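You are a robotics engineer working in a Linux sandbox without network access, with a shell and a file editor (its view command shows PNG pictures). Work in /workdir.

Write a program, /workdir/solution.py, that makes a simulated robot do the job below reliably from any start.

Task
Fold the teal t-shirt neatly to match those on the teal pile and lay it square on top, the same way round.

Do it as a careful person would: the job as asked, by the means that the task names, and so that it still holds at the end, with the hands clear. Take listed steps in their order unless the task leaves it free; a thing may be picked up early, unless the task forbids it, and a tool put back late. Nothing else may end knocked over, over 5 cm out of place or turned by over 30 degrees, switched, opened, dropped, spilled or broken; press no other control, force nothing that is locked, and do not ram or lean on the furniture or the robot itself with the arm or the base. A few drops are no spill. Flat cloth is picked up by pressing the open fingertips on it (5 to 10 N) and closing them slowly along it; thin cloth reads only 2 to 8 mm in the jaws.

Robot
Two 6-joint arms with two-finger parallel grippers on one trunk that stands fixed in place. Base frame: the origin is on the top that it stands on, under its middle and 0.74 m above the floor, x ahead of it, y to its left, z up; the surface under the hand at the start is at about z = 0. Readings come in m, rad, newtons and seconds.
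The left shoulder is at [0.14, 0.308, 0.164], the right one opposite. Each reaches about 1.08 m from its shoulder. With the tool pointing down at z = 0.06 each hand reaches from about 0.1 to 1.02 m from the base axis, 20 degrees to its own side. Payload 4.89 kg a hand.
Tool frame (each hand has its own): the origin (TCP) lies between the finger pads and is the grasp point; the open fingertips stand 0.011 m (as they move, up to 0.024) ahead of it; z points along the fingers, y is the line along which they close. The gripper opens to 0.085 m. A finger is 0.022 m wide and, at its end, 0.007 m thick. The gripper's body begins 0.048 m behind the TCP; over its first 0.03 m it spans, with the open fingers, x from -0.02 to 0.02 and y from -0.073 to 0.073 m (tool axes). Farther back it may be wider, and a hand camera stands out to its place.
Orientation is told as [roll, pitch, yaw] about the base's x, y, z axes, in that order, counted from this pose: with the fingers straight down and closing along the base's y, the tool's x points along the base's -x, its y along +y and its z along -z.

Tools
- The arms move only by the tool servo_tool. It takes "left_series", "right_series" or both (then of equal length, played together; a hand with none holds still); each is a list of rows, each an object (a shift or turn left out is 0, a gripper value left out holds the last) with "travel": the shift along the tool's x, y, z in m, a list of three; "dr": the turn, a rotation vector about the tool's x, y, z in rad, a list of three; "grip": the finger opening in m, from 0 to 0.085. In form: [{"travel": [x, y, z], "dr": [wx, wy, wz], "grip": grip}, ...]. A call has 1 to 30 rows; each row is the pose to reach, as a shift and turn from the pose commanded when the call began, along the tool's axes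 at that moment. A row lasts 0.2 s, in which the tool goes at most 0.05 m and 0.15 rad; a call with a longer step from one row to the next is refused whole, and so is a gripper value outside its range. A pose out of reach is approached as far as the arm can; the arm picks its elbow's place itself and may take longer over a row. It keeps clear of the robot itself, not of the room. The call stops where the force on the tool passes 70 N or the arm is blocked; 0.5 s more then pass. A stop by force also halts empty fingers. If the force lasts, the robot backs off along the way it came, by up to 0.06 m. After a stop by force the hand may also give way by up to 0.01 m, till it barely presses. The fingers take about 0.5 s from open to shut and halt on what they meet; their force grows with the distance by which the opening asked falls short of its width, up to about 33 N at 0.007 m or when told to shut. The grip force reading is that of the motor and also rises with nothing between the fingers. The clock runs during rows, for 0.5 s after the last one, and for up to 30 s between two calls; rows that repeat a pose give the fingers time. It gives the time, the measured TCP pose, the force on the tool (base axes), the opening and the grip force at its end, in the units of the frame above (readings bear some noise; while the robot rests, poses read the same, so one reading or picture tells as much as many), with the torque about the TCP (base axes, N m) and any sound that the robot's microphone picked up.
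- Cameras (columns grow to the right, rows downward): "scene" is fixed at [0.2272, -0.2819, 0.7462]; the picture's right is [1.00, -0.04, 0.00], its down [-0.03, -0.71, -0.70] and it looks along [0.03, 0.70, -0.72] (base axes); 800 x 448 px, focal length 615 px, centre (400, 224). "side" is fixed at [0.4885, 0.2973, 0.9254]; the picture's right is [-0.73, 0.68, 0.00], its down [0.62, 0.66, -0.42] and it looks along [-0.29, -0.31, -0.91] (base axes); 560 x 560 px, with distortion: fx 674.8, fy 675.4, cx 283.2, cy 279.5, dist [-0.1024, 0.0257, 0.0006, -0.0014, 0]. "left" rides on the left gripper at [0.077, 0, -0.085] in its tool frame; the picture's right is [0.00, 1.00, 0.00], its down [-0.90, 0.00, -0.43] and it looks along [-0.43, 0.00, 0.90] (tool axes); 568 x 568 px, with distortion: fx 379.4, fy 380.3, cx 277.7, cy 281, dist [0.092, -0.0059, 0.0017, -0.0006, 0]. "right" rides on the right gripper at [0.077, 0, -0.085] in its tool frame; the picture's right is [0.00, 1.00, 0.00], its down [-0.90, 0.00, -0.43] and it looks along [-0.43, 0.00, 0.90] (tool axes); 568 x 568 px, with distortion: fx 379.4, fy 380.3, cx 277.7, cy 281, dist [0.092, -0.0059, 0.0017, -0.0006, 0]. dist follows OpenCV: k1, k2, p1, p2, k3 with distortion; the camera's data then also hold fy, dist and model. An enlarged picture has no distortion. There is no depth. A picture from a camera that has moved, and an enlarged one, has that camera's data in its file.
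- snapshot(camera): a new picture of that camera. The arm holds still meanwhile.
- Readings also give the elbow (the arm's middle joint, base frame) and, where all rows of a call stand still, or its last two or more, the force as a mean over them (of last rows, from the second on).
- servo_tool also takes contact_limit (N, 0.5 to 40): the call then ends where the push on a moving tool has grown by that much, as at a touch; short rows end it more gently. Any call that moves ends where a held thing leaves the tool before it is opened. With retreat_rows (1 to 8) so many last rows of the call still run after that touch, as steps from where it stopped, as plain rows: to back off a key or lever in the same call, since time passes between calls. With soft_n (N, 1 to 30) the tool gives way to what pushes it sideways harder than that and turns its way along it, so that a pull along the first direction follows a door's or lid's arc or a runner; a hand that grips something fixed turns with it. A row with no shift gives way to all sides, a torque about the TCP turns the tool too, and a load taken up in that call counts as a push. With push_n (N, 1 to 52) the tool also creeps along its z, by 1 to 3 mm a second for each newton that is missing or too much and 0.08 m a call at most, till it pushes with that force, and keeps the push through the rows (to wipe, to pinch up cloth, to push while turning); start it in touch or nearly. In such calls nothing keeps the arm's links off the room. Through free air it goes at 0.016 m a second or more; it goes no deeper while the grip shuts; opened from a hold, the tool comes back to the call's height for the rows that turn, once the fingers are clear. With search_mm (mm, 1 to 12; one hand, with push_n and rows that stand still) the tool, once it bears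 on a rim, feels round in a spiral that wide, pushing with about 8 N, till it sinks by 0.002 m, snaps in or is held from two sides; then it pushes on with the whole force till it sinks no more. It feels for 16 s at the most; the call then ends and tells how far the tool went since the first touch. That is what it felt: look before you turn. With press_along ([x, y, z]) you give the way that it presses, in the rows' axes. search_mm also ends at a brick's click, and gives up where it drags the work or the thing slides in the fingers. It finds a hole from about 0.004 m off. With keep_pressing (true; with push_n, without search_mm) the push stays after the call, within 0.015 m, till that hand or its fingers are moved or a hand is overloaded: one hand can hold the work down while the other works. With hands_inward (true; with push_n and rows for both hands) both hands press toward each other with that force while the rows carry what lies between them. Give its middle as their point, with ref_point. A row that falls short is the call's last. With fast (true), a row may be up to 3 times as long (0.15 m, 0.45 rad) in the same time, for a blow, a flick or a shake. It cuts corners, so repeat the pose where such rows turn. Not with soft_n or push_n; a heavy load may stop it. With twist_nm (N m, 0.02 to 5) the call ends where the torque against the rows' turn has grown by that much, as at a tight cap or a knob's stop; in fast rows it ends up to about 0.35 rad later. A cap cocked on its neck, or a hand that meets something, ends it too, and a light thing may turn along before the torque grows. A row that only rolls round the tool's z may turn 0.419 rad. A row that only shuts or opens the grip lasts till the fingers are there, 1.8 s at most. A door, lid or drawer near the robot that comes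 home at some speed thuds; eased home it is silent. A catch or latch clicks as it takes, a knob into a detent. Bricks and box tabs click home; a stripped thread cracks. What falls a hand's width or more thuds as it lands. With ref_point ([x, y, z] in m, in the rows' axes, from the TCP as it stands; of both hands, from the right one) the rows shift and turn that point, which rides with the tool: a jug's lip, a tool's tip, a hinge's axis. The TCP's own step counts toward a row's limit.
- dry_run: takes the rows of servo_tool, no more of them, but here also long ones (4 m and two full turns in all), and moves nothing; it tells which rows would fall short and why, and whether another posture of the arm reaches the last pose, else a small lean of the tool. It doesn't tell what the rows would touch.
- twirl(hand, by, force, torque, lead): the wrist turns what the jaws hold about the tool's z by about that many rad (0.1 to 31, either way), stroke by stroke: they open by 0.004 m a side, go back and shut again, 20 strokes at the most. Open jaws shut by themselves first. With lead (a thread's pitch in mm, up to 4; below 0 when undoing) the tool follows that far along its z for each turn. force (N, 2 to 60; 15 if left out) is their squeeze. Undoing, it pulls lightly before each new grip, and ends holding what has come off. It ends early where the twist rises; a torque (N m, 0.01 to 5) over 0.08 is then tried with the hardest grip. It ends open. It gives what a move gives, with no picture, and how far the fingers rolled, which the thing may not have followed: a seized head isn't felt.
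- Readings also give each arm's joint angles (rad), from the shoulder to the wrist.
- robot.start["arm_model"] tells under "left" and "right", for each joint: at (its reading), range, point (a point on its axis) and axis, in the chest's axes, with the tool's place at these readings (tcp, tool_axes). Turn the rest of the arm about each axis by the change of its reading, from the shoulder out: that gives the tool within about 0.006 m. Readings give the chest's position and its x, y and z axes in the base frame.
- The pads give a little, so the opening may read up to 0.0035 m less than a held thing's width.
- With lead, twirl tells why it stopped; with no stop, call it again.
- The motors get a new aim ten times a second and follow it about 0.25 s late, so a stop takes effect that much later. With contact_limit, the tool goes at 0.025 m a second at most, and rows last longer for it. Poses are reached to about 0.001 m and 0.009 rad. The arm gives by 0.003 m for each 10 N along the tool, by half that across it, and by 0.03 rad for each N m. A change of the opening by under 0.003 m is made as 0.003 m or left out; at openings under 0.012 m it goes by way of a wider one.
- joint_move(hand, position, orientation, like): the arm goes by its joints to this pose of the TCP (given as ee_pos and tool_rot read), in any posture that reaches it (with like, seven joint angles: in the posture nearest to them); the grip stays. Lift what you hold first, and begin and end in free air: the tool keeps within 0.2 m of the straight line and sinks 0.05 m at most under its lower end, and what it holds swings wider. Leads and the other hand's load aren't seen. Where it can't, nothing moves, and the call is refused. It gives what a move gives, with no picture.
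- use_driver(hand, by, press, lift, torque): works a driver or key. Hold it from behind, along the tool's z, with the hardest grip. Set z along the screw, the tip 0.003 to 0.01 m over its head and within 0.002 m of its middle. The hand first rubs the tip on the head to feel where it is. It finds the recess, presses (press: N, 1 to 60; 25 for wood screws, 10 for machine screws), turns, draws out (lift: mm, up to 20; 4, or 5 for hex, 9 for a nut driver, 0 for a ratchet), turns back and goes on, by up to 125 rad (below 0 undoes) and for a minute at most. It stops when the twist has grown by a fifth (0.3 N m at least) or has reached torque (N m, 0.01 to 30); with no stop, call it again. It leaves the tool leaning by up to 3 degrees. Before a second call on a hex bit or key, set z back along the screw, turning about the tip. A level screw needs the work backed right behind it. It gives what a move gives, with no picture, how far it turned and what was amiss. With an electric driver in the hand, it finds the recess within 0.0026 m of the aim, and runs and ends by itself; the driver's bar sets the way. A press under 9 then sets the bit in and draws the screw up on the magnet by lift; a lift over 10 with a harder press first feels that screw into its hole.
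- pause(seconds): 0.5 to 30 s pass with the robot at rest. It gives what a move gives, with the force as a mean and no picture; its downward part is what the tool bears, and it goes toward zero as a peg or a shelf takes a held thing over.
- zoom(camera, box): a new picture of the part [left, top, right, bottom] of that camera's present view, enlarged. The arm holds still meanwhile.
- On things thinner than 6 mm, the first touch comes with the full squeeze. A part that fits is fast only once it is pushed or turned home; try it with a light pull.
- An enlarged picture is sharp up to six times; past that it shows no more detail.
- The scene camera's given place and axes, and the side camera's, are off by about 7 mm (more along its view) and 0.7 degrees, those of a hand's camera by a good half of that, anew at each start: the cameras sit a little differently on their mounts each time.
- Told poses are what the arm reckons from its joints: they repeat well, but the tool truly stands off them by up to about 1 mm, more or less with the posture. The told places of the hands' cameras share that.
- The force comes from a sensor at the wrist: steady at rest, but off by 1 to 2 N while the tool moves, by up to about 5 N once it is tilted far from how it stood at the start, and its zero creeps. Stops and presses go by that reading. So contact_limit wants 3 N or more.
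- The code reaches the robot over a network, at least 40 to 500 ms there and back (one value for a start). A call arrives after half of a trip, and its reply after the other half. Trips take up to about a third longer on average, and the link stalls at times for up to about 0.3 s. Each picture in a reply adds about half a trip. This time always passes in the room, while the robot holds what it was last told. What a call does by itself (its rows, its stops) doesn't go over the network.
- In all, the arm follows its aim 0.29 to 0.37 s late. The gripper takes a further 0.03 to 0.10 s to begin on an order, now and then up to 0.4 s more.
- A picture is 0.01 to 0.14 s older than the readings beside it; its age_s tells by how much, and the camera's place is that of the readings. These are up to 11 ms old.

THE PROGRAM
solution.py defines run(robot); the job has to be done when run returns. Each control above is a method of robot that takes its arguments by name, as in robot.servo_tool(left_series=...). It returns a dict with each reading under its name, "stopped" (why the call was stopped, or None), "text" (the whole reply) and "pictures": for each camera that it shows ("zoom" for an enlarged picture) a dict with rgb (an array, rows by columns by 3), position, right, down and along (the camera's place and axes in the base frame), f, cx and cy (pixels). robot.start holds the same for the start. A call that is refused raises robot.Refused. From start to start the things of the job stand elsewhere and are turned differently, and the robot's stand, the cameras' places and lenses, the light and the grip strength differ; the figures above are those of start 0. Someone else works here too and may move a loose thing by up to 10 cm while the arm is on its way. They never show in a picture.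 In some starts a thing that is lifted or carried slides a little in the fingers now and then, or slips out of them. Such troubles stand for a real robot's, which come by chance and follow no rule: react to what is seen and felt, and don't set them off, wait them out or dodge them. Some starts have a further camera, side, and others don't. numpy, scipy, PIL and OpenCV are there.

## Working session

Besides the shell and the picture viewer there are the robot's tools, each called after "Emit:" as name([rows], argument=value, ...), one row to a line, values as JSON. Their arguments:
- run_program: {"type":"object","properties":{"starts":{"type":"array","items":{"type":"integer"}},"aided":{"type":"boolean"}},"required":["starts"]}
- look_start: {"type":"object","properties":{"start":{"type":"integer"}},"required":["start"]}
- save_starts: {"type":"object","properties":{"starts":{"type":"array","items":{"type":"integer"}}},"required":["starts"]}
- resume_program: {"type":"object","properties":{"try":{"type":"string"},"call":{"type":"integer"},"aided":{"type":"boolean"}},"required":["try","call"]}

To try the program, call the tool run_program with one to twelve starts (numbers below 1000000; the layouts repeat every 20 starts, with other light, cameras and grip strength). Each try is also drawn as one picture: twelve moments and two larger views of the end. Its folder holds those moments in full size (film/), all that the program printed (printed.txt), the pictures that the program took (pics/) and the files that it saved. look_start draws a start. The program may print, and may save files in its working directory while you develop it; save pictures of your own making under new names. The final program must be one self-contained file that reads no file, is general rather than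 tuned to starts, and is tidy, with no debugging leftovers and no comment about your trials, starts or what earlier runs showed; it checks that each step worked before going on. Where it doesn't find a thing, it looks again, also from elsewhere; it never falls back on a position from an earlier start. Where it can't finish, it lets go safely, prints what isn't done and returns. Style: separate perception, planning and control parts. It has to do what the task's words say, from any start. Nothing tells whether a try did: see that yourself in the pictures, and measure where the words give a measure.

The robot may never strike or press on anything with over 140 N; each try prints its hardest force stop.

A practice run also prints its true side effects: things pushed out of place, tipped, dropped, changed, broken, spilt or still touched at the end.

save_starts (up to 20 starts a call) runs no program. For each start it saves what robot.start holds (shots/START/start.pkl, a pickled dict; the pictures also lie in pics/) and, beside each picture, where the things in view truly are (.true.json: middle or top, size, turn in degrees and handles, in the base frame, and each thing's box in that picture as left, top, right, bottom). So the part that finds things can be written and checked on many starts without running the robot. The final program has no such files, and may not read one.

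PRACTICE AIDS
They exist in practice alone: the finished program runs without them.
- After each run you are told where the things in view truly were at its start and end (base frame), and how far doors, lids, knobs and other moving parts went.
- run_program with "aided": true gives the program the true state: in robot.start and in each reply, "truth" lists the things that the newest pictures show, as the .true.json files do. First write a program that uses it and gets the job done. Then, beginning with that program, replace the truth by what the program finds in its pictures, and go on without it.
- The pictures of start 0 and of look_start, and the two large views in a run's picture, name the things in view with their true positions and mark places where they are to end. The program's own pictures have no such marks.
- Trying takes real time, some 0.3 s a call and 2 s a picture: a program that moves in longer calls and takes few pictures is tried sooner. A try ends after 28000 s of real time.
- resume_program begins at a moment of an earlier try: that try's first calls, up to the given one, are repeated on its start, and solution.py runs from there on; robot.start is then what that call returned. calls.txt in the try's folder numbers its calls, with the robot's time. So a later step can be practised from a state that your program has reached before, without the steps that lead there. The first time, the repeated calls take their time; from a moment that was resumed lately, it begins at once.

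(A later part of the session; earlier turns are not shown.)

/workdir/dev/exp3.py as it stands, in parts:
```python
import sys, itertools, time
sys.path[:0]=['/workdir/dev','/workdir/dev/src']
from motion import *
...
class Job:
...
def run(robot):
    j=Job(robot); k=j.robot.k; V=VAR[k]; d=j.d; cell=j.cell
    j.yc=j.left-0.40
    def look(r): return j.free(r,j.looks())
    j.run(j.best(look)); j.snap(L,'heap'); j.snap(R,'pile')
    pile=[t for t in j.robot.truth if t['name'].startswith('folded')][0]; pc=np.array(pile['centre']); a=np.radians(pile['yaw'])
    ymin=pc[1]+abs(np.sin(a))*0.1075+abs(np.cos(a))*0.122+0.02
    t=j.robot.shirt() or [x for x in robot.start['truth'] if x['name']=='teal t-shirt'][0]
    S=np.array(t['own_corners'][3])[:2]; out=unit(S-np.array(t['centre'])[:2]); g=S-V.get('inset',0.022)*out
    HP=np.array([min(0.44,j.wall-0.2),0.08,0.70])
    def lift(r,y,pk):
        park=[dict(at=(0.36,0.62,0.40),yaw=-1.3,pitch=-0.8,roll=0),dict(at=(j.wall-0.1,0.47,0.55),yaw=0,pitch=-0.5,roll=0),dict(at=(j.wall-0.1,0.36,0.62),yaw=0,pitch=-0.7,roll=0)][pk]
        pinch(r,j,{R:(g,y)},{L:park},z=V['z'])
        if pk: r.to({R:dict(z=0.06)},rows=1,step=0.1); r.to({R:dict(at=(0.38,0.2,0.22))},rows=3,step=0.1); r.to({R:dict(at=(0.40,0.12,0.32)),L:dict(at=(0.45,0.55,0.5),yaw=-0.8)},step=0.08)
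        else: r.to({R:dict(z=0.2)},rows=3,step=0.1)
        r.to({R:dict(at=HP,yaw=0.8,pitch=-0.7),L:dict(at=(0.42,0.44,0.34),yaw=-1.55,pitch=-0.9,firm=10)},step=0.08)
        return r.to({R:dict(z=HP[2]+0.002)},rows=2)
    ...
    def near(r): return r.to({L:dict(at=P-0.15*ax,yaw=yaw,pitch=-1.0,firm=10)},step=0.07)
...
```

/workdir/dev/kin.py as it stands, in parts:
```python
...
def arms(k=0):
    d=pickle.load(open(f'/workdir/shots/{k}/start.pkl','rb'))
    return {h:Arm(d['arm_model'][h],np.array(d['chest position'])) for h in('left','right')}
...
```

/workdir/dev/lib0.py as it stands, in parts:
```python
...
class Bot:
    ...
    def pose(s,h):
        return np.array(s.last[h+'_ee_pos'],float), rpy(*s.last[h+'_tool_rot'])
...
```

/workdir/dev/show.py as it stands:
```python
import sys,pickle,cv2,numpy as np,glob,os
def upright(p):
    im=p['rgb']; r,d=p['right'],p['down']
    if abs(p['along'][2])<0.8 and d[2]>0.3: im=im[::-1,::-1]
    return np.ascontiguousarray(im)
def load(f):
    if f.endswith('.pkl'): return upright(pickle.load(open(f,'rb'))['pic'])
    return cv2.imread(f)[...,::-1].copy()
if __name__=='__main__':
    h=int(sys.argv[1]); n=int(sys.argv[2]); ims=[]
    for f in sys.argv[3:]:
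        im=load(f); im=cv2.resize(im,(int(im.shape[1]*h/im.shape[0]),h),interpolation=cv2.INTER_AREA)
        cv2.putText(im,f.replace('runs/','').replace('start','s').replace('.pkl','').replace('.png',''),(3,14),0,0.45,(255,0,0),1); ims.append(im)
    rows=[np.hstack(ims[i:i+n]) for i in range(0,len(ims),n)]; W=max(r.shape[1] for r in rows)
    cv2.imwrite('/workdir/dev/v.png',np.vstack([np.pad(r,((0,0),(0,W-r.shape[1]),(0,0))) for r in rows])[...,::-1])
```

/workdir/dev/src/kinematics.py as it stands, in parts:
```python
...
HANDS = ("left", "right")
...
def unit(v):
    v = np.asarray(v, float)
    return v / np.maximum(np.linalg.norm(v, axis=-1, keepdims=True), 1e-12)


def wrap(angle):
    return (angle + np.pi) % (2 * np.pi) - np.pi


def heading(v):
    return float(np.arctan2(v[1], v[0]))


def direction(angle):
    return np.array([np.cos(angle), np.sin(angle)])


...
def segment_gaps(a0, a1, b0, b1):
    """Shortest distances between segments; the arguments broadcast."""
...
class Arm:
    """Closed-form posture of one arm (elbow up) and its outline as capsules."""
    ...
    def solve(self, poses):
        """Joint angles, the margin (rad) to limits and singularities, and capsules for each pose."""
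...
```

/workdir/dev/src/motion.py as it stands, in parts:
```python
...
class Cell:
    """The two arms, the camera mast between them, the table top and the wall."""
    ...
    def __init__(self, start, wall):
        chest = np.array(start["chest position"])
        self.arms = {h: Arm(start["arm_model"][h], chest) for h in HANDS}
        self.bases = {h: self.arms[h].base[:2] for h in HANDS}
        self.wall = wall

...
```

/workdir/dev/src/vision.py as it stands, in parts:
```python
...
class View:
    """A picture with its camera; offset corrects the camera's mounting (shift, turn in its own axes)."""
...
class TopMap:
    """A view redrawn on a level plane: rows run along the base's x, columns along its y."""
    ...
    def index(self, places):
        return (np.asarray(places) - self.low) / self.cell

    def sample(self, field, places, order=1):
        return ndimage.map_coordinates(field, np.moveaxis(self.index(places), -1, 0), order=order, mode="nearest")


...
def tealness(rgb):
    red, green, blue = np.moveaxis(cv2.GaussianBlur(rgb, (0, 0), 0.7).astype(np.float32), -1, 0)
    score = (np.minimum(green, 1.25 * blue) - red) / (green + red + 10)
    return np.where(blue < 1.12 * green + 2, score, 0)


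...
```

```bash
cd /workdir; python3 dev/show.py 400 4 runs/004_start{18,7,9,10}/013_diag.pkl runs/004_start7/019_laid.pkl runs/004_start{15,14,7}/009_hangB.pkl; cat runs/004_start7/calls.txt | cut -c1-200 | head -30; ls runs/004_start7 runs/004_start7/film
```

```text
1 2.2 s servo_tool
2 2.6 s snapshot
3 3.1 s snapshot
4 6.3 s servo_tool
5 14.1 s servo_tool
6 17.9 s servo_tool
7 18.3 s snapshot
8 20.5 s servo_tool
9 20.9 s snapshot
10 24.4 s servo_tool
11 26.8 s servo_tool
12 33.9 s servo_tool
13 34.2 s snapshot
14 37.3 s servo_tool
15 49.3 s servo_tool
16 53.6 s servo_tool
17 57.6 s servo_tool
18 62.1 s servo_tool
19 62.5 s snapshot
runs/004_start7:
002_heap.pkl
003_pile.pkl
007_hangA.pkl
009_hangB.pkl
013_diag.pkl
019_laid.pkl
calls.txt
film
film.png
pics
printed.txt
solution.py

runs/004_start7/film:
00_0s.png
01_6s.png
02_6s.png
03_14s.png
04_21s.png
05_27s.png
06_27s.png
07_34s.png
08_49s.png
09_58s.png
10_58s.png
11_63s.png
```

View /workdir/dev/v.png

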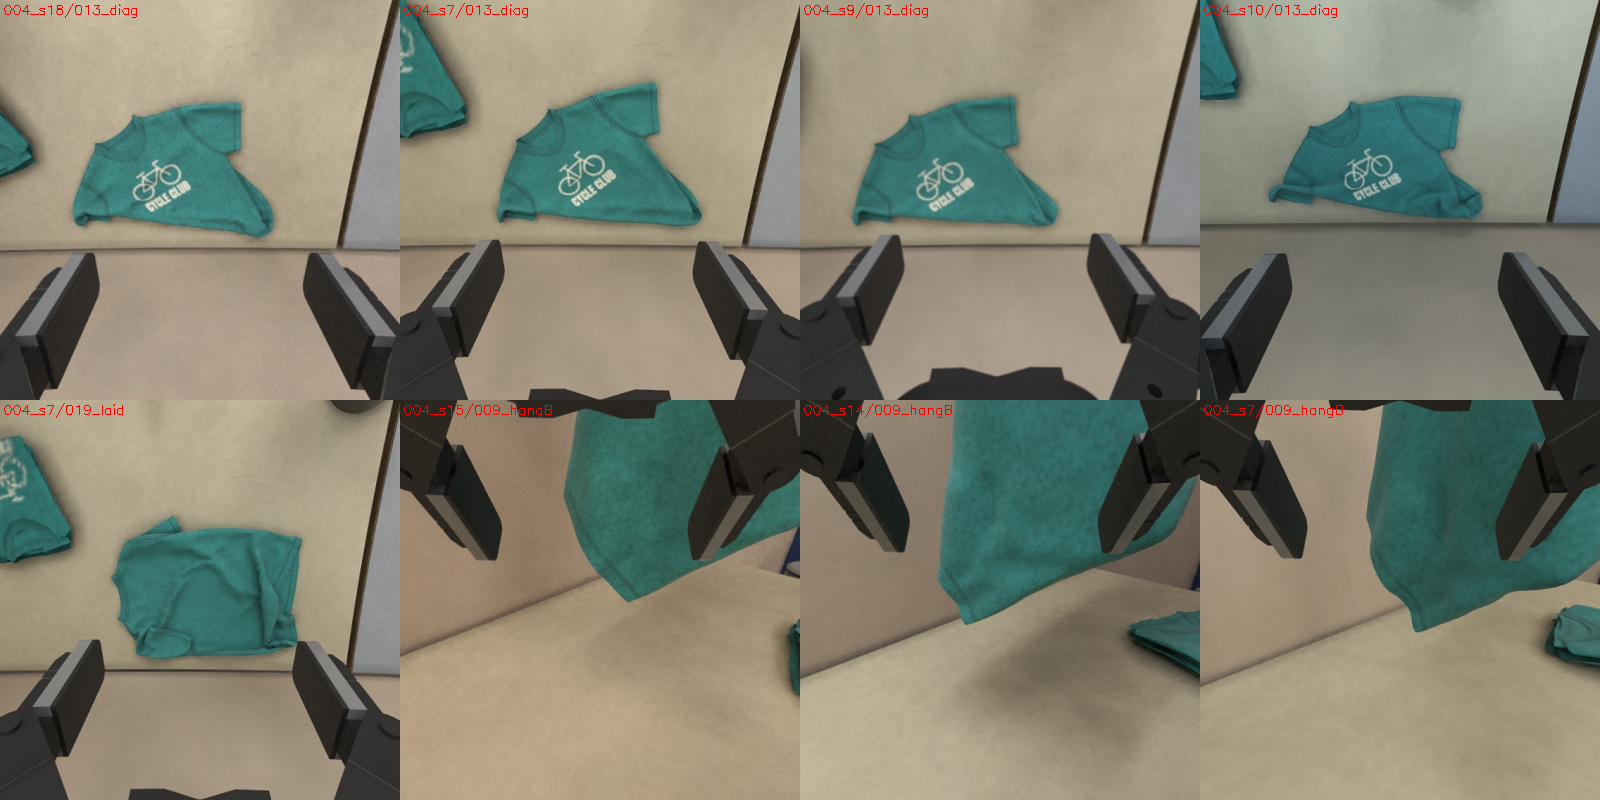

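```bash
cd /workdir; cat > dev/tops.py <<'EOF'
"""top-down montage: tops.py N scale files...  (x up, y left)"""
import sys,pickle,cv2,numpy as np
sys.path.insert(0,'/workdir/dev/src')
from vision import *
def topimg(f,cell=0.0015,low=(0.08,-0.3),high=(0.76,0.65),z=0.006):
    d=pickle.load(open(f,'rb')); t=TopMap(View(d['pic']),z,low,high,cell); im=t.rgb.copy()
    for x in np.arange(-0.1,0.9,0.1):
        for y in np.arange(-0.8,0.9,0.1):
            i=t.index((x,y)); cv2.drawMarker(im,(int(i[1]),int(i[0])),(255,255,0) if abs(y)>0.01 else (255,0,255),cv2.MARKER_CROSS,5)
    for s in d['truth'] or []:
        if s['name']=='teal t-shirt':
            for c in s['own_corners']+[s['neck']]:
                i=t.index(c[:2]); cv2.circle(im,(int(i[1]),int(i[0])),3,(255,0,0),1)
    im=np.ascontiguousarray(im[::-1,::-1]); cv2.putText(im,f.replace('runs/','').replace('start','s').replace('.pkl',''),(3,14),0,0.45,(255,0,0),1)
    return im
def montage(ims,n):
    H=max(i.shape[0] for i in ims); ims=[np.pad(i,((0,H-i.shape[0]),(0,2),(0,0))) for i in ims]
    rows=[np.hstack(ims[i:i+n]) for i in range(0,len(ims),n)]; W=max(r.shape[1] for r in rows)
    cv2.imwrite('/workdir/dev/v.png',np.vstack([np.pad(r,((0,2),(0,W-r.shape[1]),(0,0))) for r in rows])[...,::-1])
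if __name__=='__main__':
    montage([topimg(f,float(sys.argv[2])/1000) for f in sys.argv[3:]],int(sys.argv[1]))
EOF
python3 dev/tops.py 2 1.2 runs/004_start{18,7,10}/013_diag.pkl runs/004_start7/019_laid.pkl
```

```text
(no output)
```

View /workdir/dev/v.png

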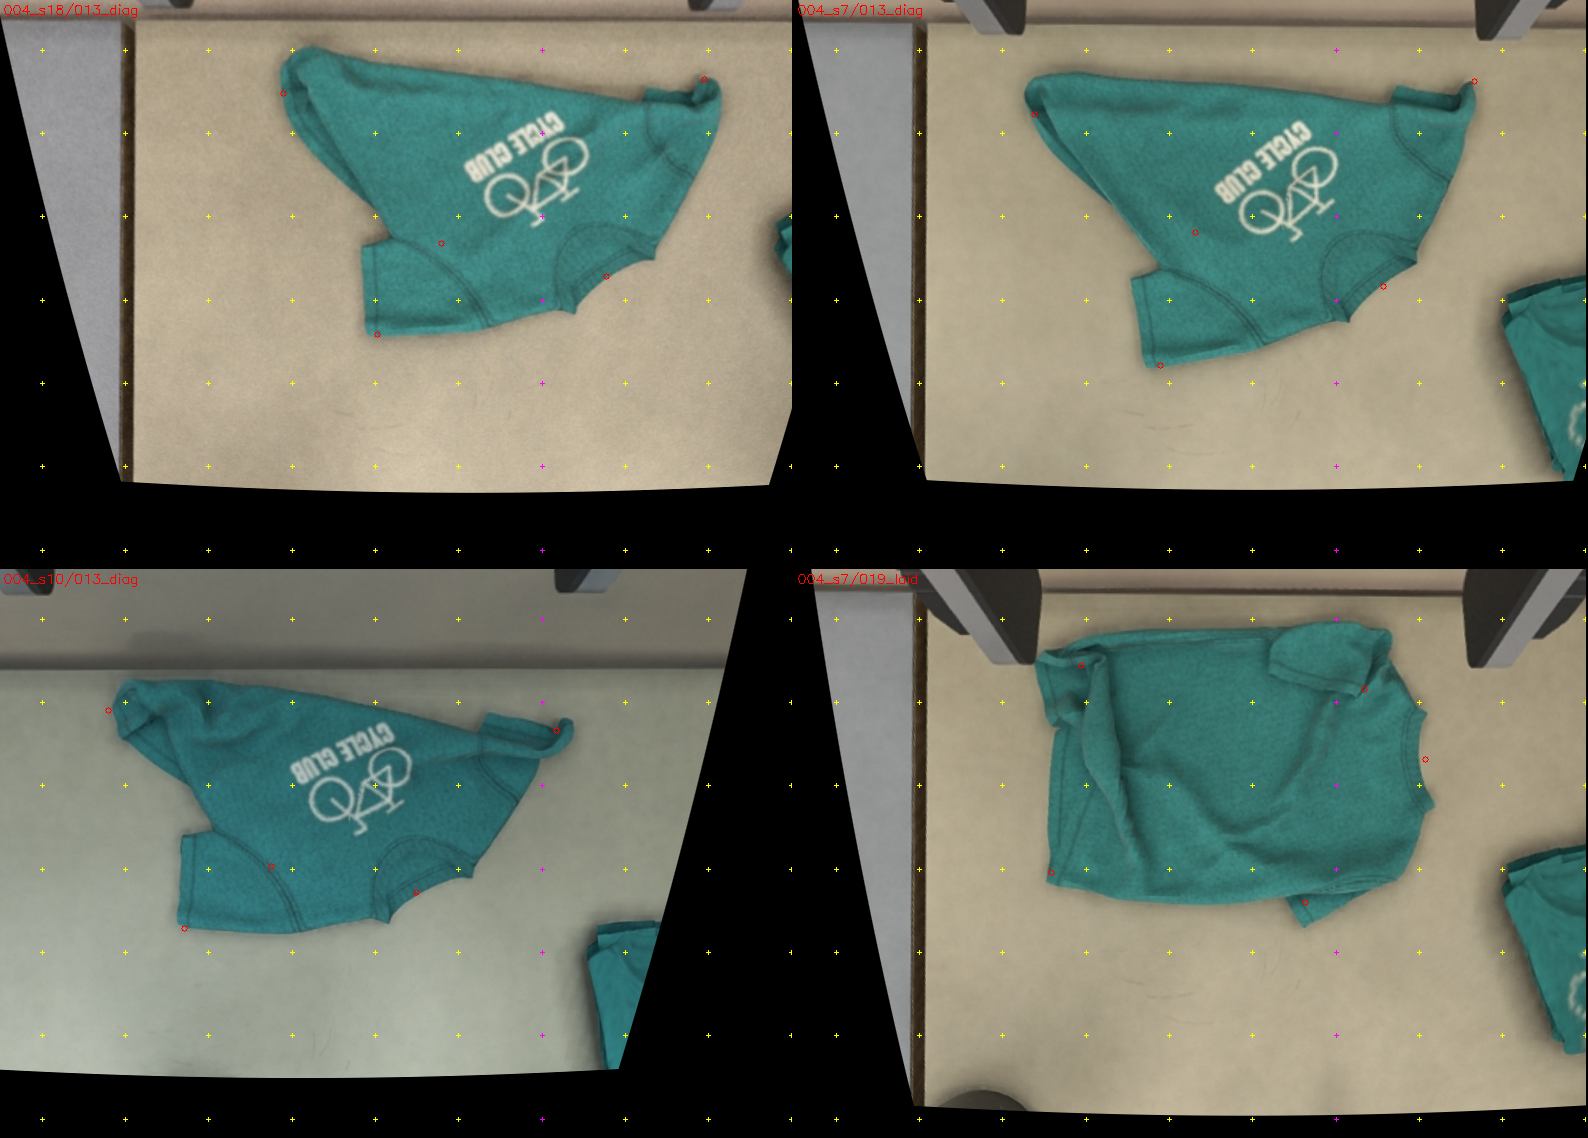

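View /workdir/runs/004_start7/film.png

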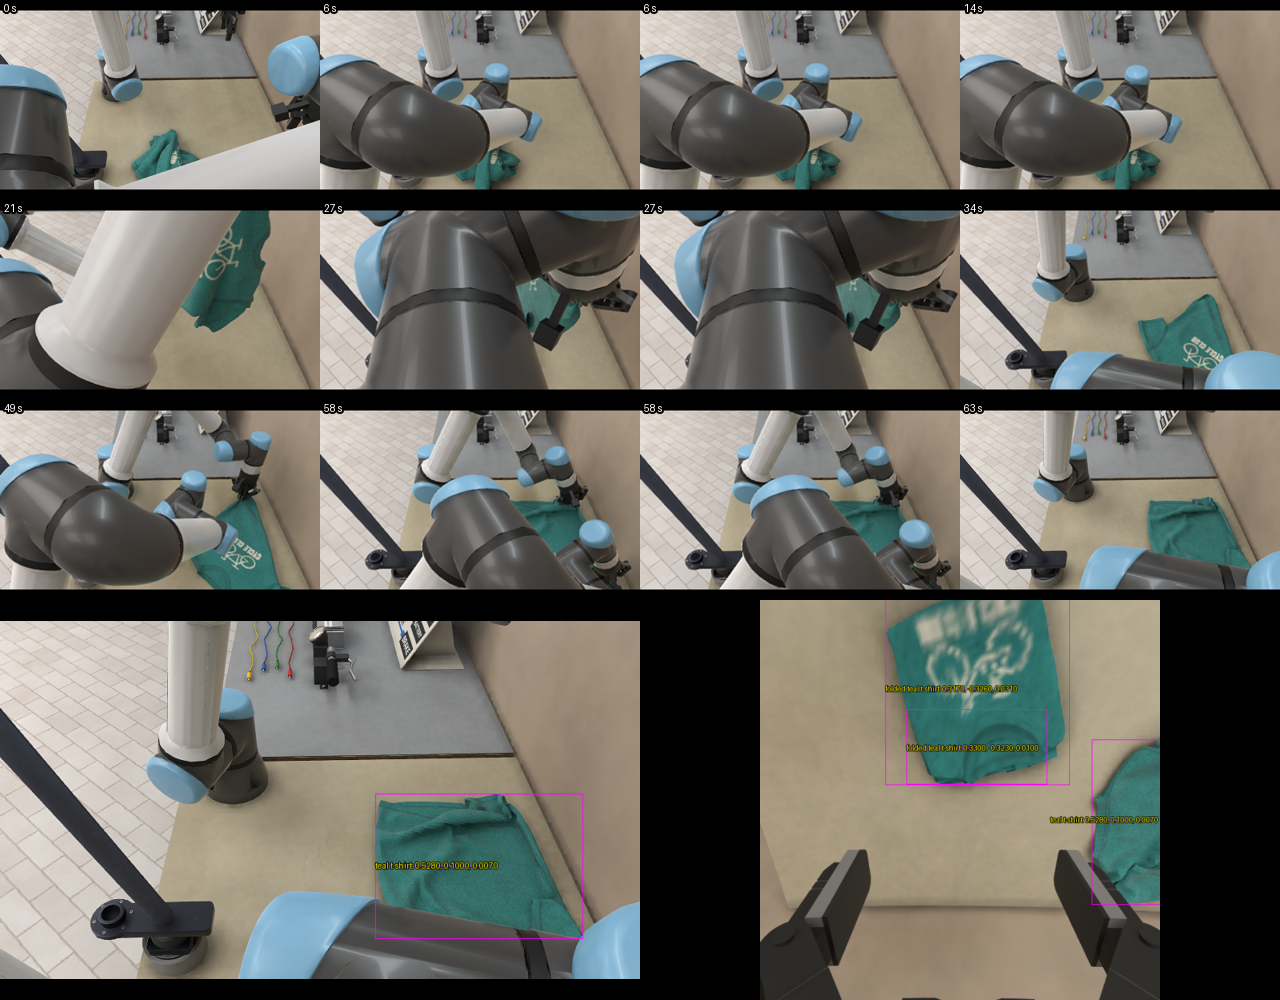

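```bash
cd /workdir
grep -n "def pinch" -A22 dev/lib1.py | head -50; head -20 runs/003_start2/printed.txt | cut -c1-220; grep -h -i "row\|finger" runs/002_start0/printed.txt | cut -c1-250 | head
```

```text
74:def pinch_segs(spec,o=0.05,n=5,press=0.0015,z0=0.0):
75-    """spec {hand:(xy,R)}: come down and close along the table"""
76-    out=[dict({h:((*xy,z0+tip(o)+0.02),R) for h,(xy,R) in spec.items()}),
77-         dict({h:((*xy,z0+tip(o)-press),R) for h,(xy,R) in spec.items()},n=2)]
78-    for i in range(1,n+1):
79-        oo=o*(1-i/n)
80-        out.append(dict({h:((*xy,z0+tip(min(o,oo+0.005))-press+1e-4*i),R) for h,(xy,R) in spec.items()},**{'g'+h[0]:oo for h in spec}))
81-    return out
   truth {'own_corners': [[0.306, 0.203, 0.006], [0.334, 0.249, 0.002], [0.37, 0.19, 0.001], [0.365, 0.37, 0.007]], 'neck': [0.403, 0.261, 0.002], 'lies_open': 0.2, 'top_z': 0.08}
[1 servo_tool] 19:19:14 real 2s sim 2.1 t=2.1 l [0.364, 0.342, 0.159] F[0.0, -0.2, 0.3] o0.0508 r [0.36, -0.28, 0.419] F[-0.4, -2.6, 0.3] o0.0852
[2 servo_tool] 19:20:12 real 57s sim 3.9 t=6.0 l [0.365, 0.342, 0.026] F[-7.4, 0.4, 33.0] o0.0036 r [0.36, -0.28, 0.42] F[0.3, -1.8, 0.6] o0.0852
[3 servo_tool] 19:21:27 real 75s sim 3.8 t=9.8 l [0.42, 0.12, 0.82] F[0.2, -0.3, 0.3] o0.0036 r [0.36, -0.28, 0.42] F[-0.2, -2.3, 0.3] o0.0852
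[4 snapshot] 19:21:30 real 3s
   truth {'own_corners': [[0.458, 0.075, 0.453], [0.408, 0.115, 0.296], [0.498, 0.125, 0.355], [0.413, 0.128, 0.794]], 'neck': [0.424, 0.149, 0.601], 'lies_open': 0.12, 'top_z': 0.83}
[5 servo_tool] 19:21:48 real 18s sim 2.4 t=12.2 l [0.42, 0.12, 0.82] F[0.0, -0.3, 0.6] o0.0036 r [0.342, 0.034, 0.378] F[-0.5, -2.4, 0.2] o0.0852
[6 snapshot] 19:21:52 real 4s
   truth {'own_corners': [[0.462, 0.078, 0.453], [0.4, 0.098, 0.295], [0.5, 0.131, 0.356], [0.413, 0.128, 0.794]], 'neck': [0.422, 0.148, 0.601], 'lies_open': 0.13, 'top_z': 0.83}
[7 servo_tool] 19:22:43 real 51s sim 3.4 t=15.6 l [0.42, 0.12, 0.819] F[-0.3, 0.0, 0.1] o0.0036 r [0.408, 0.101, 0.317] F[-0.6, -2.2, -0.1] o0.0016
[8 servo_tool] 19:23:32 real 49s sim 4.6 t=20.2 l [0.4, 0.48, 0.419] F[-0.2, -0.3, 1.3] o0.0848 r [0.42, 0.08, 0.8] F[-0.5, -2.0, -0.8] o0.0016
[9 snapshot] 19:23:35 real 3s
   truth {'own_corners': [[0.44, 0.045, 0.528], [0.426, 0.095, 0.774], [0.473, 0.044, 0.405], [0.485, 0.204, 0.279]], 'neck': [0.414, 0.062, 0.282], 'lies_open': 0.12, 'top_z': 0.81}
[servo_tool] real 62.1s sim 5.6 t=13.6 stop=stopped in row 7 (left hand): the force on the tool changed by as much as was asked; the commanded pose now lies on the row's line, as far along as the tool got pics=[] l [0.2705, 0.2094, 0.0451] F[0.3, 1.0
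stopped in row 7 (left hand): the force on the tool changed by as much as was asked; the commanded pose now lies on the row's line, as far along as the tool got
left hand out of reach, approached as far as the arm can: row 19 (row 19: joint 3 at its end (1 is at the shoulder); short by 0.008 m and 0.0 rad)
right hand out of reach, approached as far as the arm can: row 19 (row 19: joint 6 at its end (1 is at the shoulder); short by 0.003 m and 0.052 rad)
```

```bash
cd /workdir; python3 - <<'EOF'
import sys,pickle,glob,cv2,numpy as np
sys.path[:0]=['dev','dev/src']
from tops import *
ims=[]
for k in (15,18,7,14,9,2,3,10,0,5,4,6):
    f=f'runs/004_start{k}/003_pile.pkl'; d=pickle.load(open(f,'rb'))
    p=[t for t in d['truth'] if t['name'].startswith('folded')]
    c=np.array(p[0]['centre'][:2]); t=TopMap(View(d['pic']),0.036,c-0.19,c+0.19,0.001); im=t.rgb.copy()
    for q,col in zip(p,((255,0,0),(255,255,0))):
        a=np.radians(q['yaw']); R=np.array([[np.cos(a),-np.sin(a)],[np.sin(a),np.cos(a)]])
        P=(np.array([[-1,-1],[1,-1],[1,1],[-1,1]])*np.array(q['size'][:2])/2)@R.T+q['centre'][:2]
        cv2.polylines(im,[np.int32(t.index(P)[:,::-1])],True,col,1)
    ims.append(np.ascontiguousarray(im[::-1,::-1]))
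print(p, d['pic'].keys())
montage(ims,4)
s=pickle.load(open('shots/0/start.pkl','rb')); print(s['arm_model']['left']['range'],s['arm_model']['right']['range'])
EOF
```

```text
[{'name': 'folded teal t-shirt', 'centre': [0.297, -0.156, 0.031], 'size': [0.215, 0.244, 0.021], 'yaw': -64.0, 'tilt': 0, 'foot_top_z': [0.021, 0.041]}, {'name': 'folded teal t-shirt', 'centre': [0.309, -0.158, 0.01], 'size': [0.215, 0.244, 0.021], 'yaw': -66.0, 'tilt': 0, 'foot_top_z': [-0.002, 0.022]}] dict_keys(['position', 'right', 'down', 'along', 'f', 'cx', 'cy', 'fy', 'dist', 'model', 'age_s', 'rgb'])
[[-2.96706, 2.96706], [-1.65806, 1.95477], [0.0, 0.0], [0.03491, 2.86234], [-1.15192, 4.76475], [-2.96706, 2.96706], [-3.05433, 3.05433]] [[-2.96706, 2.96706], [-1.65806, 1.95477], [0.0, 0.0], [0.03491, 2.86234], [-1.15192, 4.76475], [-2.96706, 2.96706], [-3.05433, 3.05433]]
```

View /workdir/dev/v.png

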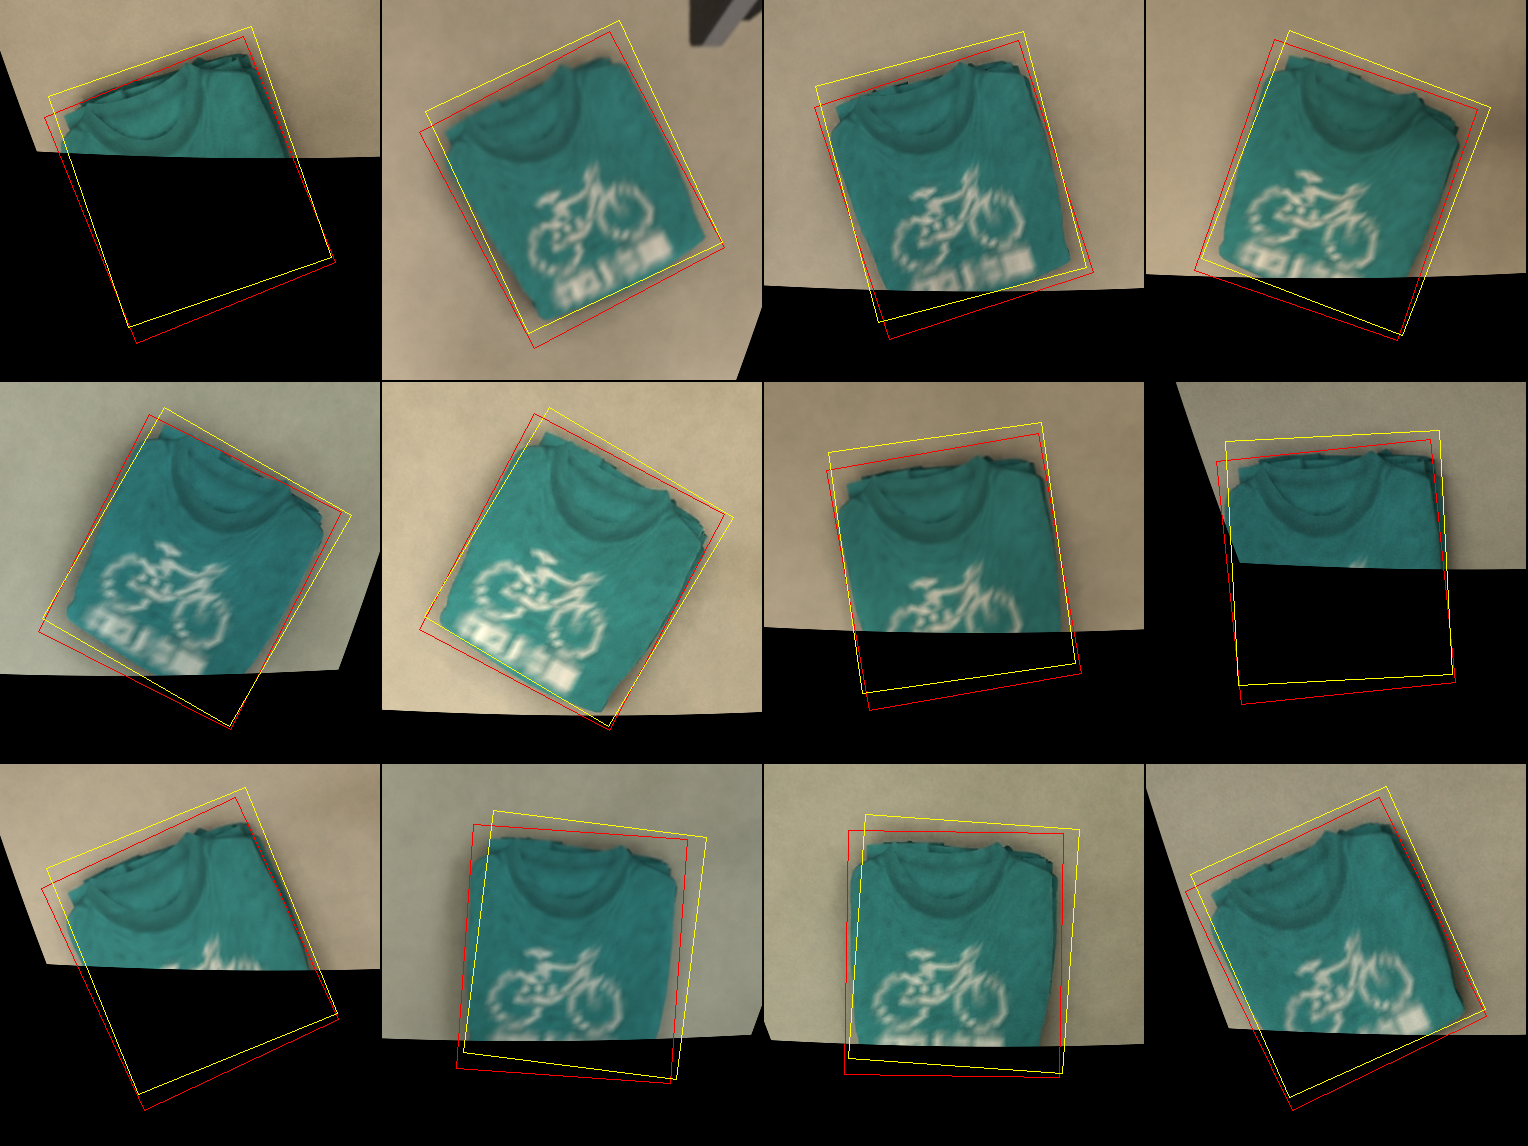

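```bash
cd /workdir; head -12 runs/004_start0/printed.txt | cut -c1-250 | tail -8; python3 - <<'EOF'
import sys,pickle,numpy as np
sys.path[:0]=['dev','dev/src']
from motion import *
s=pickle.load(open('shots/0/start.pkl','rb')); c=Cell(s,0.685)
def rep(l,r):
    E={h:c.arms[h].solve(np.array([p],float))[2] for h,p in zip(HANDS,(l,r))}
    g=segment_gaps(E['left'][0,0,:,None],E['left'][1,0,:,None],E['right'][0,0,None],E['right'][1,0,None])-Arm.RADII[:,None]-Arm.RADII
    for i in np.argsort(g.ravel())[:4]: print(np.unravel_index(i,g.shape),g.ravel()[i].round(3),end='; ')
    print()
rep([0.571,0.357,0.632,0,-0.6,0,.085],[0.228,0.331,0.131,0,0,1.9,.05])
rep([0.572,0.358,0.634,0,-0.6,0,.085],[0.228,0.33,0.12,0,0,1.9,.05])
rep([0.531,0.36,0.634,0,-0.7,0,.085],[0.252,0.34,0.131,0,0,1.7,.05])
rep([0.523,0.47,0.564,0,-0.5,0,.085],[0.287,0.405,0.131,0,0,1.2,.05])
EOF
grep -h "would meet" -r runs/*/printed.txt | cut -c1-300
```

```text
   plan lift [(54, 0.001), (32, 0.014), (15, 0.017), (68, -0.0), (34, 0.014), (16, 0.015)] [1.91 2.  ] cpu 0.17
[4 servo] 19:37:16 5s sim 4.7 t=6.6 l [0.571,0.357,0.632] [0.0,-0.6,-0.0] F[1.0,1.0,0.2] o0.0851 r [0.228,0.331,0.131] [0.0,-0.0,1.9] F[0.5,0.5,-0.6] o0.0499
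     !! left hand out of reach, approached as far as the arm can: row 7 (row 7: the arm would meet the other arm; short by 0.005 m and 0.017 rad)
[5 servo] 19:37:19 2s sim 1.2 t=7.8 l [0.572,0.358,0.634] [0.0,-0.6,-0.0] F[1.6,1.9,0.2] o0.0851 r [0.228,0.33,0.12] [0.0,-0.0,1.9] F[0.2,-0.1,-0.6] o0.0499
     !! left hand out of reach, approached as far as the arm can: row 1 (row 1: the arm would meet the other arm; short by 0.002 m and 0.052 rad)
[6 servo] 19:37:24 5s sim 4.0 t=11.8 l [0.434,0.512,0.449] [0.0,-0.8,-1.1] F[1.9,2.5,-0.5] o0.0851 r [0.398,0.144,0.584] [-0.0,-0.2,1.6] F[-0.1,0.8,-0.4] o0.0499
     !! right hand out of reach, approached as far as the arm can: row 10 (row 10: joint 3 at its end (1 is at the shoulder); short by 0.03 m and 0.087 rad)
[7 snaps] 19:37:26 3s hangA [[0.223,0.173,0.006],[0.233,0.226,0.002],[0.288,0.184,0.001],[0.22,0.351,0.007]] n[0.294,0.262,0.002] open 0.2 top 0.08
(np.int64(1), np.int64(8)) 0.027; (np.int64(2), np.int64(8)) 0.029; (np.int64(2), np.int64(6)) 0.042; (np.int64(2), np.int64(5)) 0.043; 
(np.int64(1), np.int64(8)) 0.023; (np.int64(2), np.int64(8)) 0.027; (np.int64(2), np.int64(6)) 0.04; (np.int64(2), np.int64(5)) 0.04; 
(np.int64(1), np.int64(8)) 0.045; (np.int64(2), np.int64(8)) 0.051; (np.int64(1), np.int64(9)) 0.068; (np.int64(2), np.int64(9)) 0.074; 
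(np.int64(1), np.int64(10)) 0.057; (np.int64(2), np.int64(6)) 0.062; (np.int64(2), np.int64(10)) 0.064; (np.int64(2), np.int64(5)) 0.07; 
     !! left hand out of reach, approached as far as the arm can: row 7 (row 7: the arm would meet the other arm; short by 0.005 m and 0.017 rad)
     !! left hand out of reach, approached as far as the arm can: row 1 (row 1: the arm would meet the other arm; short by 0.002 m and 0.052 rad)
```

```bash
cd /workdir/dev; cat > src/shapes.py <<'EOF'
from vision import *

# One half of the flat shirt: (u, d) is how far a point lies to the side of and below the collar.
HALF_WIDTH, LENGTH = 0.187, 0.47
NECK, COLLAR, SHOULDER = (0.0, 0.008), (0.058, 0.0), (0.153, 0.043)
TIP, CUFF, ARMPIT, HEM = (0.282, 0.117), (0.227, 0.209), (0.19, 0.195), (HALF_WIDTH, LENGTH)
TOP_EDGE = [NECK, (0.035, 0.005), COLLAR, (0.078, 0.018), SHOULDER]
HALF_SHIRT = np.array(TOP_EDGE + [TIP, CUFF, ARMPIT, HEM, (0.0, LENGTH)])
FOLDED = np.array([0.205, 0.238])
PILE_HEIGHT = 0.04


def mirrored(points):
    return np.array(points)[::-1] * (-1, 1)


def traced(corners, spacing=0.008):
    """Evenly spaced points along a part of an outline that runs anticlockwise in (u, d)."""
    corners = np.array(corners, float)
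    run = np.r_[0, np.cumsum(np.linalg.norm(np.diff(corners, axis=0), axis=1))]
    at = np.arange(spacing / 2, run[-1], spacing)
    return np.c_[np.interp(at, run, corners[:, 0]), np.interp(at, run, corners[:, 1])]


class Placement:
    """Where a shape lies: its origin and the heading of its d axis; u points to the left of that."""

    def __init__(self, origin, angle, score=1.0):
        self.origin, self.angle, self.score = np.array(origin, float), float(wrap(angle)), score
        self.axes = np.array([direction(angle + np.pi / 2), direction(angle)])

    def world(self, points):
        return self.origin + np.asarray(points, float) @ self.axes

    def local(self, places):
        return (np.asarray(places) - self.origin) @ self.axes.T


class Blob:
    """One patch of teal cloth in a top map."""

    def __init__(self, top, mask):
        self.top, self.mask = top, mask
        self.area = mask.sum() * top.cell ** 2
        self.centre = top.places[mask].mean(0)
        inner, outer = (cv2.distanceTransform(m.astype(np.uint8), cv2.DIST_L2, 5) for m in (mask, ~mask))
        self.depth = cv2.GaussianBlur(np.where(mask, inner - 0.5, 0.5 - outer) * top.cell, (0, 0), 1.0)
        contours = cv2.findContours(mask.astype(np.uint8), cv2.RETR_EXTERNAL, cv2.CHAIN_APPROX_NONE)[0]
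        self.contour = max(contours, key=len)[:, 0, ::-1] * top.cell + top.low
        self.cut_off = (ndimage.binary_dilation(mask, iterations=2) & ~top.seen).sum() * top.cell

    def inside(self, places):
        """Signed distance from the outline, positive on the cloth."""
        return self.top.sample(self.depth, places)

    def printed(self):
        """Places where the white print shows."""
        brightness = self.top.rgb[..., 0].astype(np.float32)
        return self.top.places[(self.depth > 0.008) & (brightness > 1.9 * np.median(brightness[self.mask]))]

    def shows_print(self):
        return len(self.printed()) * self.top.cell ** 2 > 0.0006

    def fit(self, points, near=None):
        """Lays a traced outline onto this one, anywhere or starting from the placement near."""
        tangents = unit(np.gradient(points, axis=0))
        inward = tangents[:, ::-1] * (-1, 1)
        probes, wanted = np.vstack([points, points + 0.012 * inward]), np.repeat([0, 0.011], len(points))

        def errors(pose):
            turn = pose[..., 2, None]
            u, d = probes.T
            places = np.stack([d * np.cos(turn) - u * np.sin(turn), d * np.sin(turn) + u * np.cos(turn)], -1)
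            return self.inside(places + pose[..., None, :2]) - wanted

        guesses = np.array([[*near.origin, near.angle]]) if near else self._guesses(points, tangents)
        guesses = guesses[np.argsort(np.minimum(np.abs(errors(guesses)), 0.02).sum(1))[:12]]
        poses = np.array([optimize.least_squares(errors, guess, loss="cauchy", f_scale=0.004, x_scale=(1, 1, 5),
                                                 max_nfev=25).x for guess in guesses])
        scores = np.exp(-(errors(poses) / 0.007) ** 2).mean(1)
        best = poses[scores.argmax()]
        return Placement(best[:2], best[2], float(scores.max()))

    def _guesses(self, points, tangents):
        places = self.contour[::3]
        along = np.roll(self.contour, -5, 0)[::3] - np.roll(self.contour, 5, 0)[::3]
        guesses = []
        for index in np.linspace(2, len(points) - 3, 8).astype(int):
            (u, d), slope = points[index], heading(tangents[index, ::-1])
            for turn in np.arctan2(along[:, Y], along[:, X]) - slope + np.array([[0], [np.pi]]):
                shift = np.c_[d * np.cos(turn) - u * np.sin(turn), d * np.sin(turn) + u * np.cos(turn)]
                guesses.append(np.c_[places - shift, turn])
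        return np.vstack(guesses)

    def edge(self, starts, way, reach=0.2):
        """How far one gets from places on the cloth along a direction before leaving it."""
        steps = np.arange(0, reach, 0.001)
        depth = self.inside(np.asarray(starts)[..., None, :] + steps[:, None] * way)
        return steps[np.argmax(np.concatenate([depth[..., :-1] < 0, depth[..., :1] < 1], -1), -1)]

    def tips(self):
        """Corners of the outline as (place, outward heading), the most protruding first."""
        span = int(0.045 / self.top.cell / 1.1)
        middles = (np.roll(self.contour, span, 0) + np.roll(self.contour, -span, 0)) / 2
        sharpness = np.linalg.norm(self.contour - middles, axis=1) * (self.inside(middles) > 0)
        worth = np.linalg.norm(self.contour - self.centre, axis=1) + 2 * sharpness
        peaks = np.flatnonzero((worth == ndimage.maximum_filter1d(worth, 2 * span, mode="wrap")) & (sharpness > 0.008))
        return [(self.contour[i], heading(self.contour[i] - middles[i])) for i in peaks[np.argsort(-worth[peaks])]]


def teal_blobs(view, z, without=None):
    """Teal patches at a height, the largest first; without is a polygon to leave out."""
    top = TopMap(view, z)
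    teal = tealness(top.rgb)
    mask = ((teal > 0.5 * np.median(teal[teal > 0.08]) if (teal > 0.08).any() else teal > 1) & top.seen).astype(np.uint8)
    if without is not None:
        cv2.fillConvexPoly(mask, np.int32(np.round(top.index(without)))[:, ::-1], 0)
    mask = cv2.morphologyEx(mask, cv2.MORPH_OPEN, np.ones((2, 2), np.uint8), anchor=(0, 0))
    mask = cv2.morphologyEx(mask, cv2.MORPH_CLOSE, cv2.getStructuringElement(cv2.MORPH_ELLIPSE, (5, 5)))
    labels, count = ndimage.label(ndimage.binary_fill_holes(mask))
    sizes = np.bincount(labels.ravel(), minlength=count + 1)[1:] * top.cell ** 2
    return [Blob(top, labels == i + 1) for i in np.argsort(-sizes) if sizes[i] > 0.003]


def rectangle(size, margin=0.0):
    return np.array([[-1, -1], [1, -1], [1, 1], [-1, 1]]) * (np.array(size) / 2 + margin)


def find_folded(blob):
    """Placement of a folded shirt lying face up: the origin in its middle, d pointing away from the collar."""
    corners = rectangle(FOLDED)
    outline = traced([*corners, corners[0]])
    found = blob.fit(outline)
    ink = found.local(blob.printed())
    ink = ink[(np.abs(ink) < 0.13).all(1)]
    if len(ink) * blob.top.cell ** 2 < 0.0006:
        return None
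    quarter = np.round(heading(ink.mean(0)[::-1]) / (np.pi / 2)) * np.pi / 2
    return blob.fit(outline, Placement(found.origin, found.angle + quarter))


def find_sleeve(blob):
    """Placement of a shirt whose collar and one sleeve lie open, and that sleeve's side."""
    part = np.vstack([mirrored(TOP_EDGE)[:-1], HALF_SHIRT[:8], [(HALF_WIDTH, 0.26)]])
    fits = {1: blob.fit(traced(part)), -1: blob.fit(traced(mirrored(part)))}
    side = max(fits, key=lambda s: fits[s].score)
    return fits[side], side
EOF
sed -i 's/mask = cv2.morphologyEx(mask, cv2.MORPH_OPEN, np.ones((2, 2), np.uint8), anchor=(0, 0))/mask = cv2.medianBlur(mask, 3)/' src/shapes.py
cat > tv.py <<'EOF'
import sys,pickle,time,glob
sys.path[:0]=['/workdir/dev','/workdir/dev/src']
from shapes import *
from tops import montage
def draw(b,polys=(),pts=(),txt=''):
    im=cv2.resize(b.top.rgb,None,fx=1.5,fy=1.5); I=lambda p:np.int32(np.round((b.top.index(p)+0.5)*1.5-0.5)[...,::-1])
    cv2.polylines(im,[I(b.contour)],True,(255,255,0),1)
    for p in polys: cv2.polylines(im,[I(p)],False,(255,0,0),1)
    for p in pts: cv2.circle(im,tuple(I(p).tolist()),3,(255,0,255),1)
    lo,hi=I(b.contour).min(0)-30,I(b.contour).max(0)+30; lo=np.maximum(lo,0)
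    im=np.ascontiguousarray(im[lo[1]:hi[1],lo[0]:hi[0]][::-1,::-1]); cv2.putText(im,txt,(2,12),0,0.4,(255,0,0),1); return im
full=np.vstack([HALF_SHIRT,mirrored(HALF_SHIRT)])
def V(f): return View(pickle.load(open(f,'rb'))['pic'])
if __name__=='__main__':
    ims=[]
    for f in [f'../runs/004_start{k}/013_diag.pkl' for k in (18,7,9,10)]+['../runs/004_start7/019_laid.pkl']:
        t=time.time(); b=teal_blobs(V(f),0.005)[0]; p,s=find_sleeve(b); print(f,round(p.score,2),s,b.shows_print(),b.cut_off,round(time.time()-t,2))
        ims.append(draw(b,[p.world(full)],txt='%.2f'%p.score))
    for f in [f'../runs/004_start{k}/002_heap.pkl' for k in (18,3,10)]+[f'../runs/004_start{k}/013_diag.pkl' for k in (15,14,6)]:
        b=teal_blobs(V(f),0.01)[0]; p,s=find_sleeve(b); q=find_folded(b); print(f,round(p.score,2),q and q.score,b.cut_off,b.area)
        T=b.tips(); ims.append(draw(b,[np.array([t,t+0.03*direction(a)]) for t,a in T],[T[0][0]],txt='%.2f'%p.score))
    for k in (18,2,9,7):
        d=pickle.load(open(f'../runs/004_start{k}/003_pile.pkl','rb')); b=teal_blobs(View(d['pic']),0.033)[0]; p=find_folded(b)
        t=[t for t in d['truth'] if t['name'].startswith('folded')][0]
        print(k,round(p.score,2),p.origin-t['centre'][:2],np.degrees(wrap(p.angle+np.pi/2))-t['yaw'])
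        ims.append(draw(b,[p.world(rectangle(FOLDED))],[p.world((0,-0.1))]))
    montage(ims[:4]+ims[4:],4)
EOF
python3 tv.py
```

```text
../runs/004_start18/013_diag.pkl 0.9 1 True 0.0 0.33
../runs/004_start7/013_diag.pkl 0.89 1 True 0.0 0.28
../runs/004_start9/013_diag.pkl 0.87 1 True 0.0 0.23
../runs/004_start10/013_diag.pkl 0.86 1 True 0.0 0.26
../runs/004_start7/019_laid.pkl 0.46 1 False 0.132 0.29
../runs/004_start18/002_heap.pkl 0.34 0.3174792025940023 0.0 0.034928
../runs/004_start3/002_heap.pkl 0.34 0.26625718887408245 0.168 0.032832
../runs/004_start10/002_heap.pkl 0.34 0.3278107628677848 0.018000000000000002 0.035536
../runs/004_start15/013_diag.pkl 0.54 None 0.076 0.038683999999999996
../runs/004_start14/013_diag.pkl 0.48 0.40755197191471243 0.434 0.046307999999999995
../runs/004_start6/013_diag.pkl 0.45 None 0.424 0.050196
18 0.5 [ 0.00635801 -0.00472162] 2.82226248756794
2 0.56 [-0.0058118   0.00185475] -2.5720779292725098
9 0.53 [ 0.00296901 -0.00325848] -0.33715788356094833
7 0.52 [-0.00240119 -0.00023128] -2.2705253358435016
```

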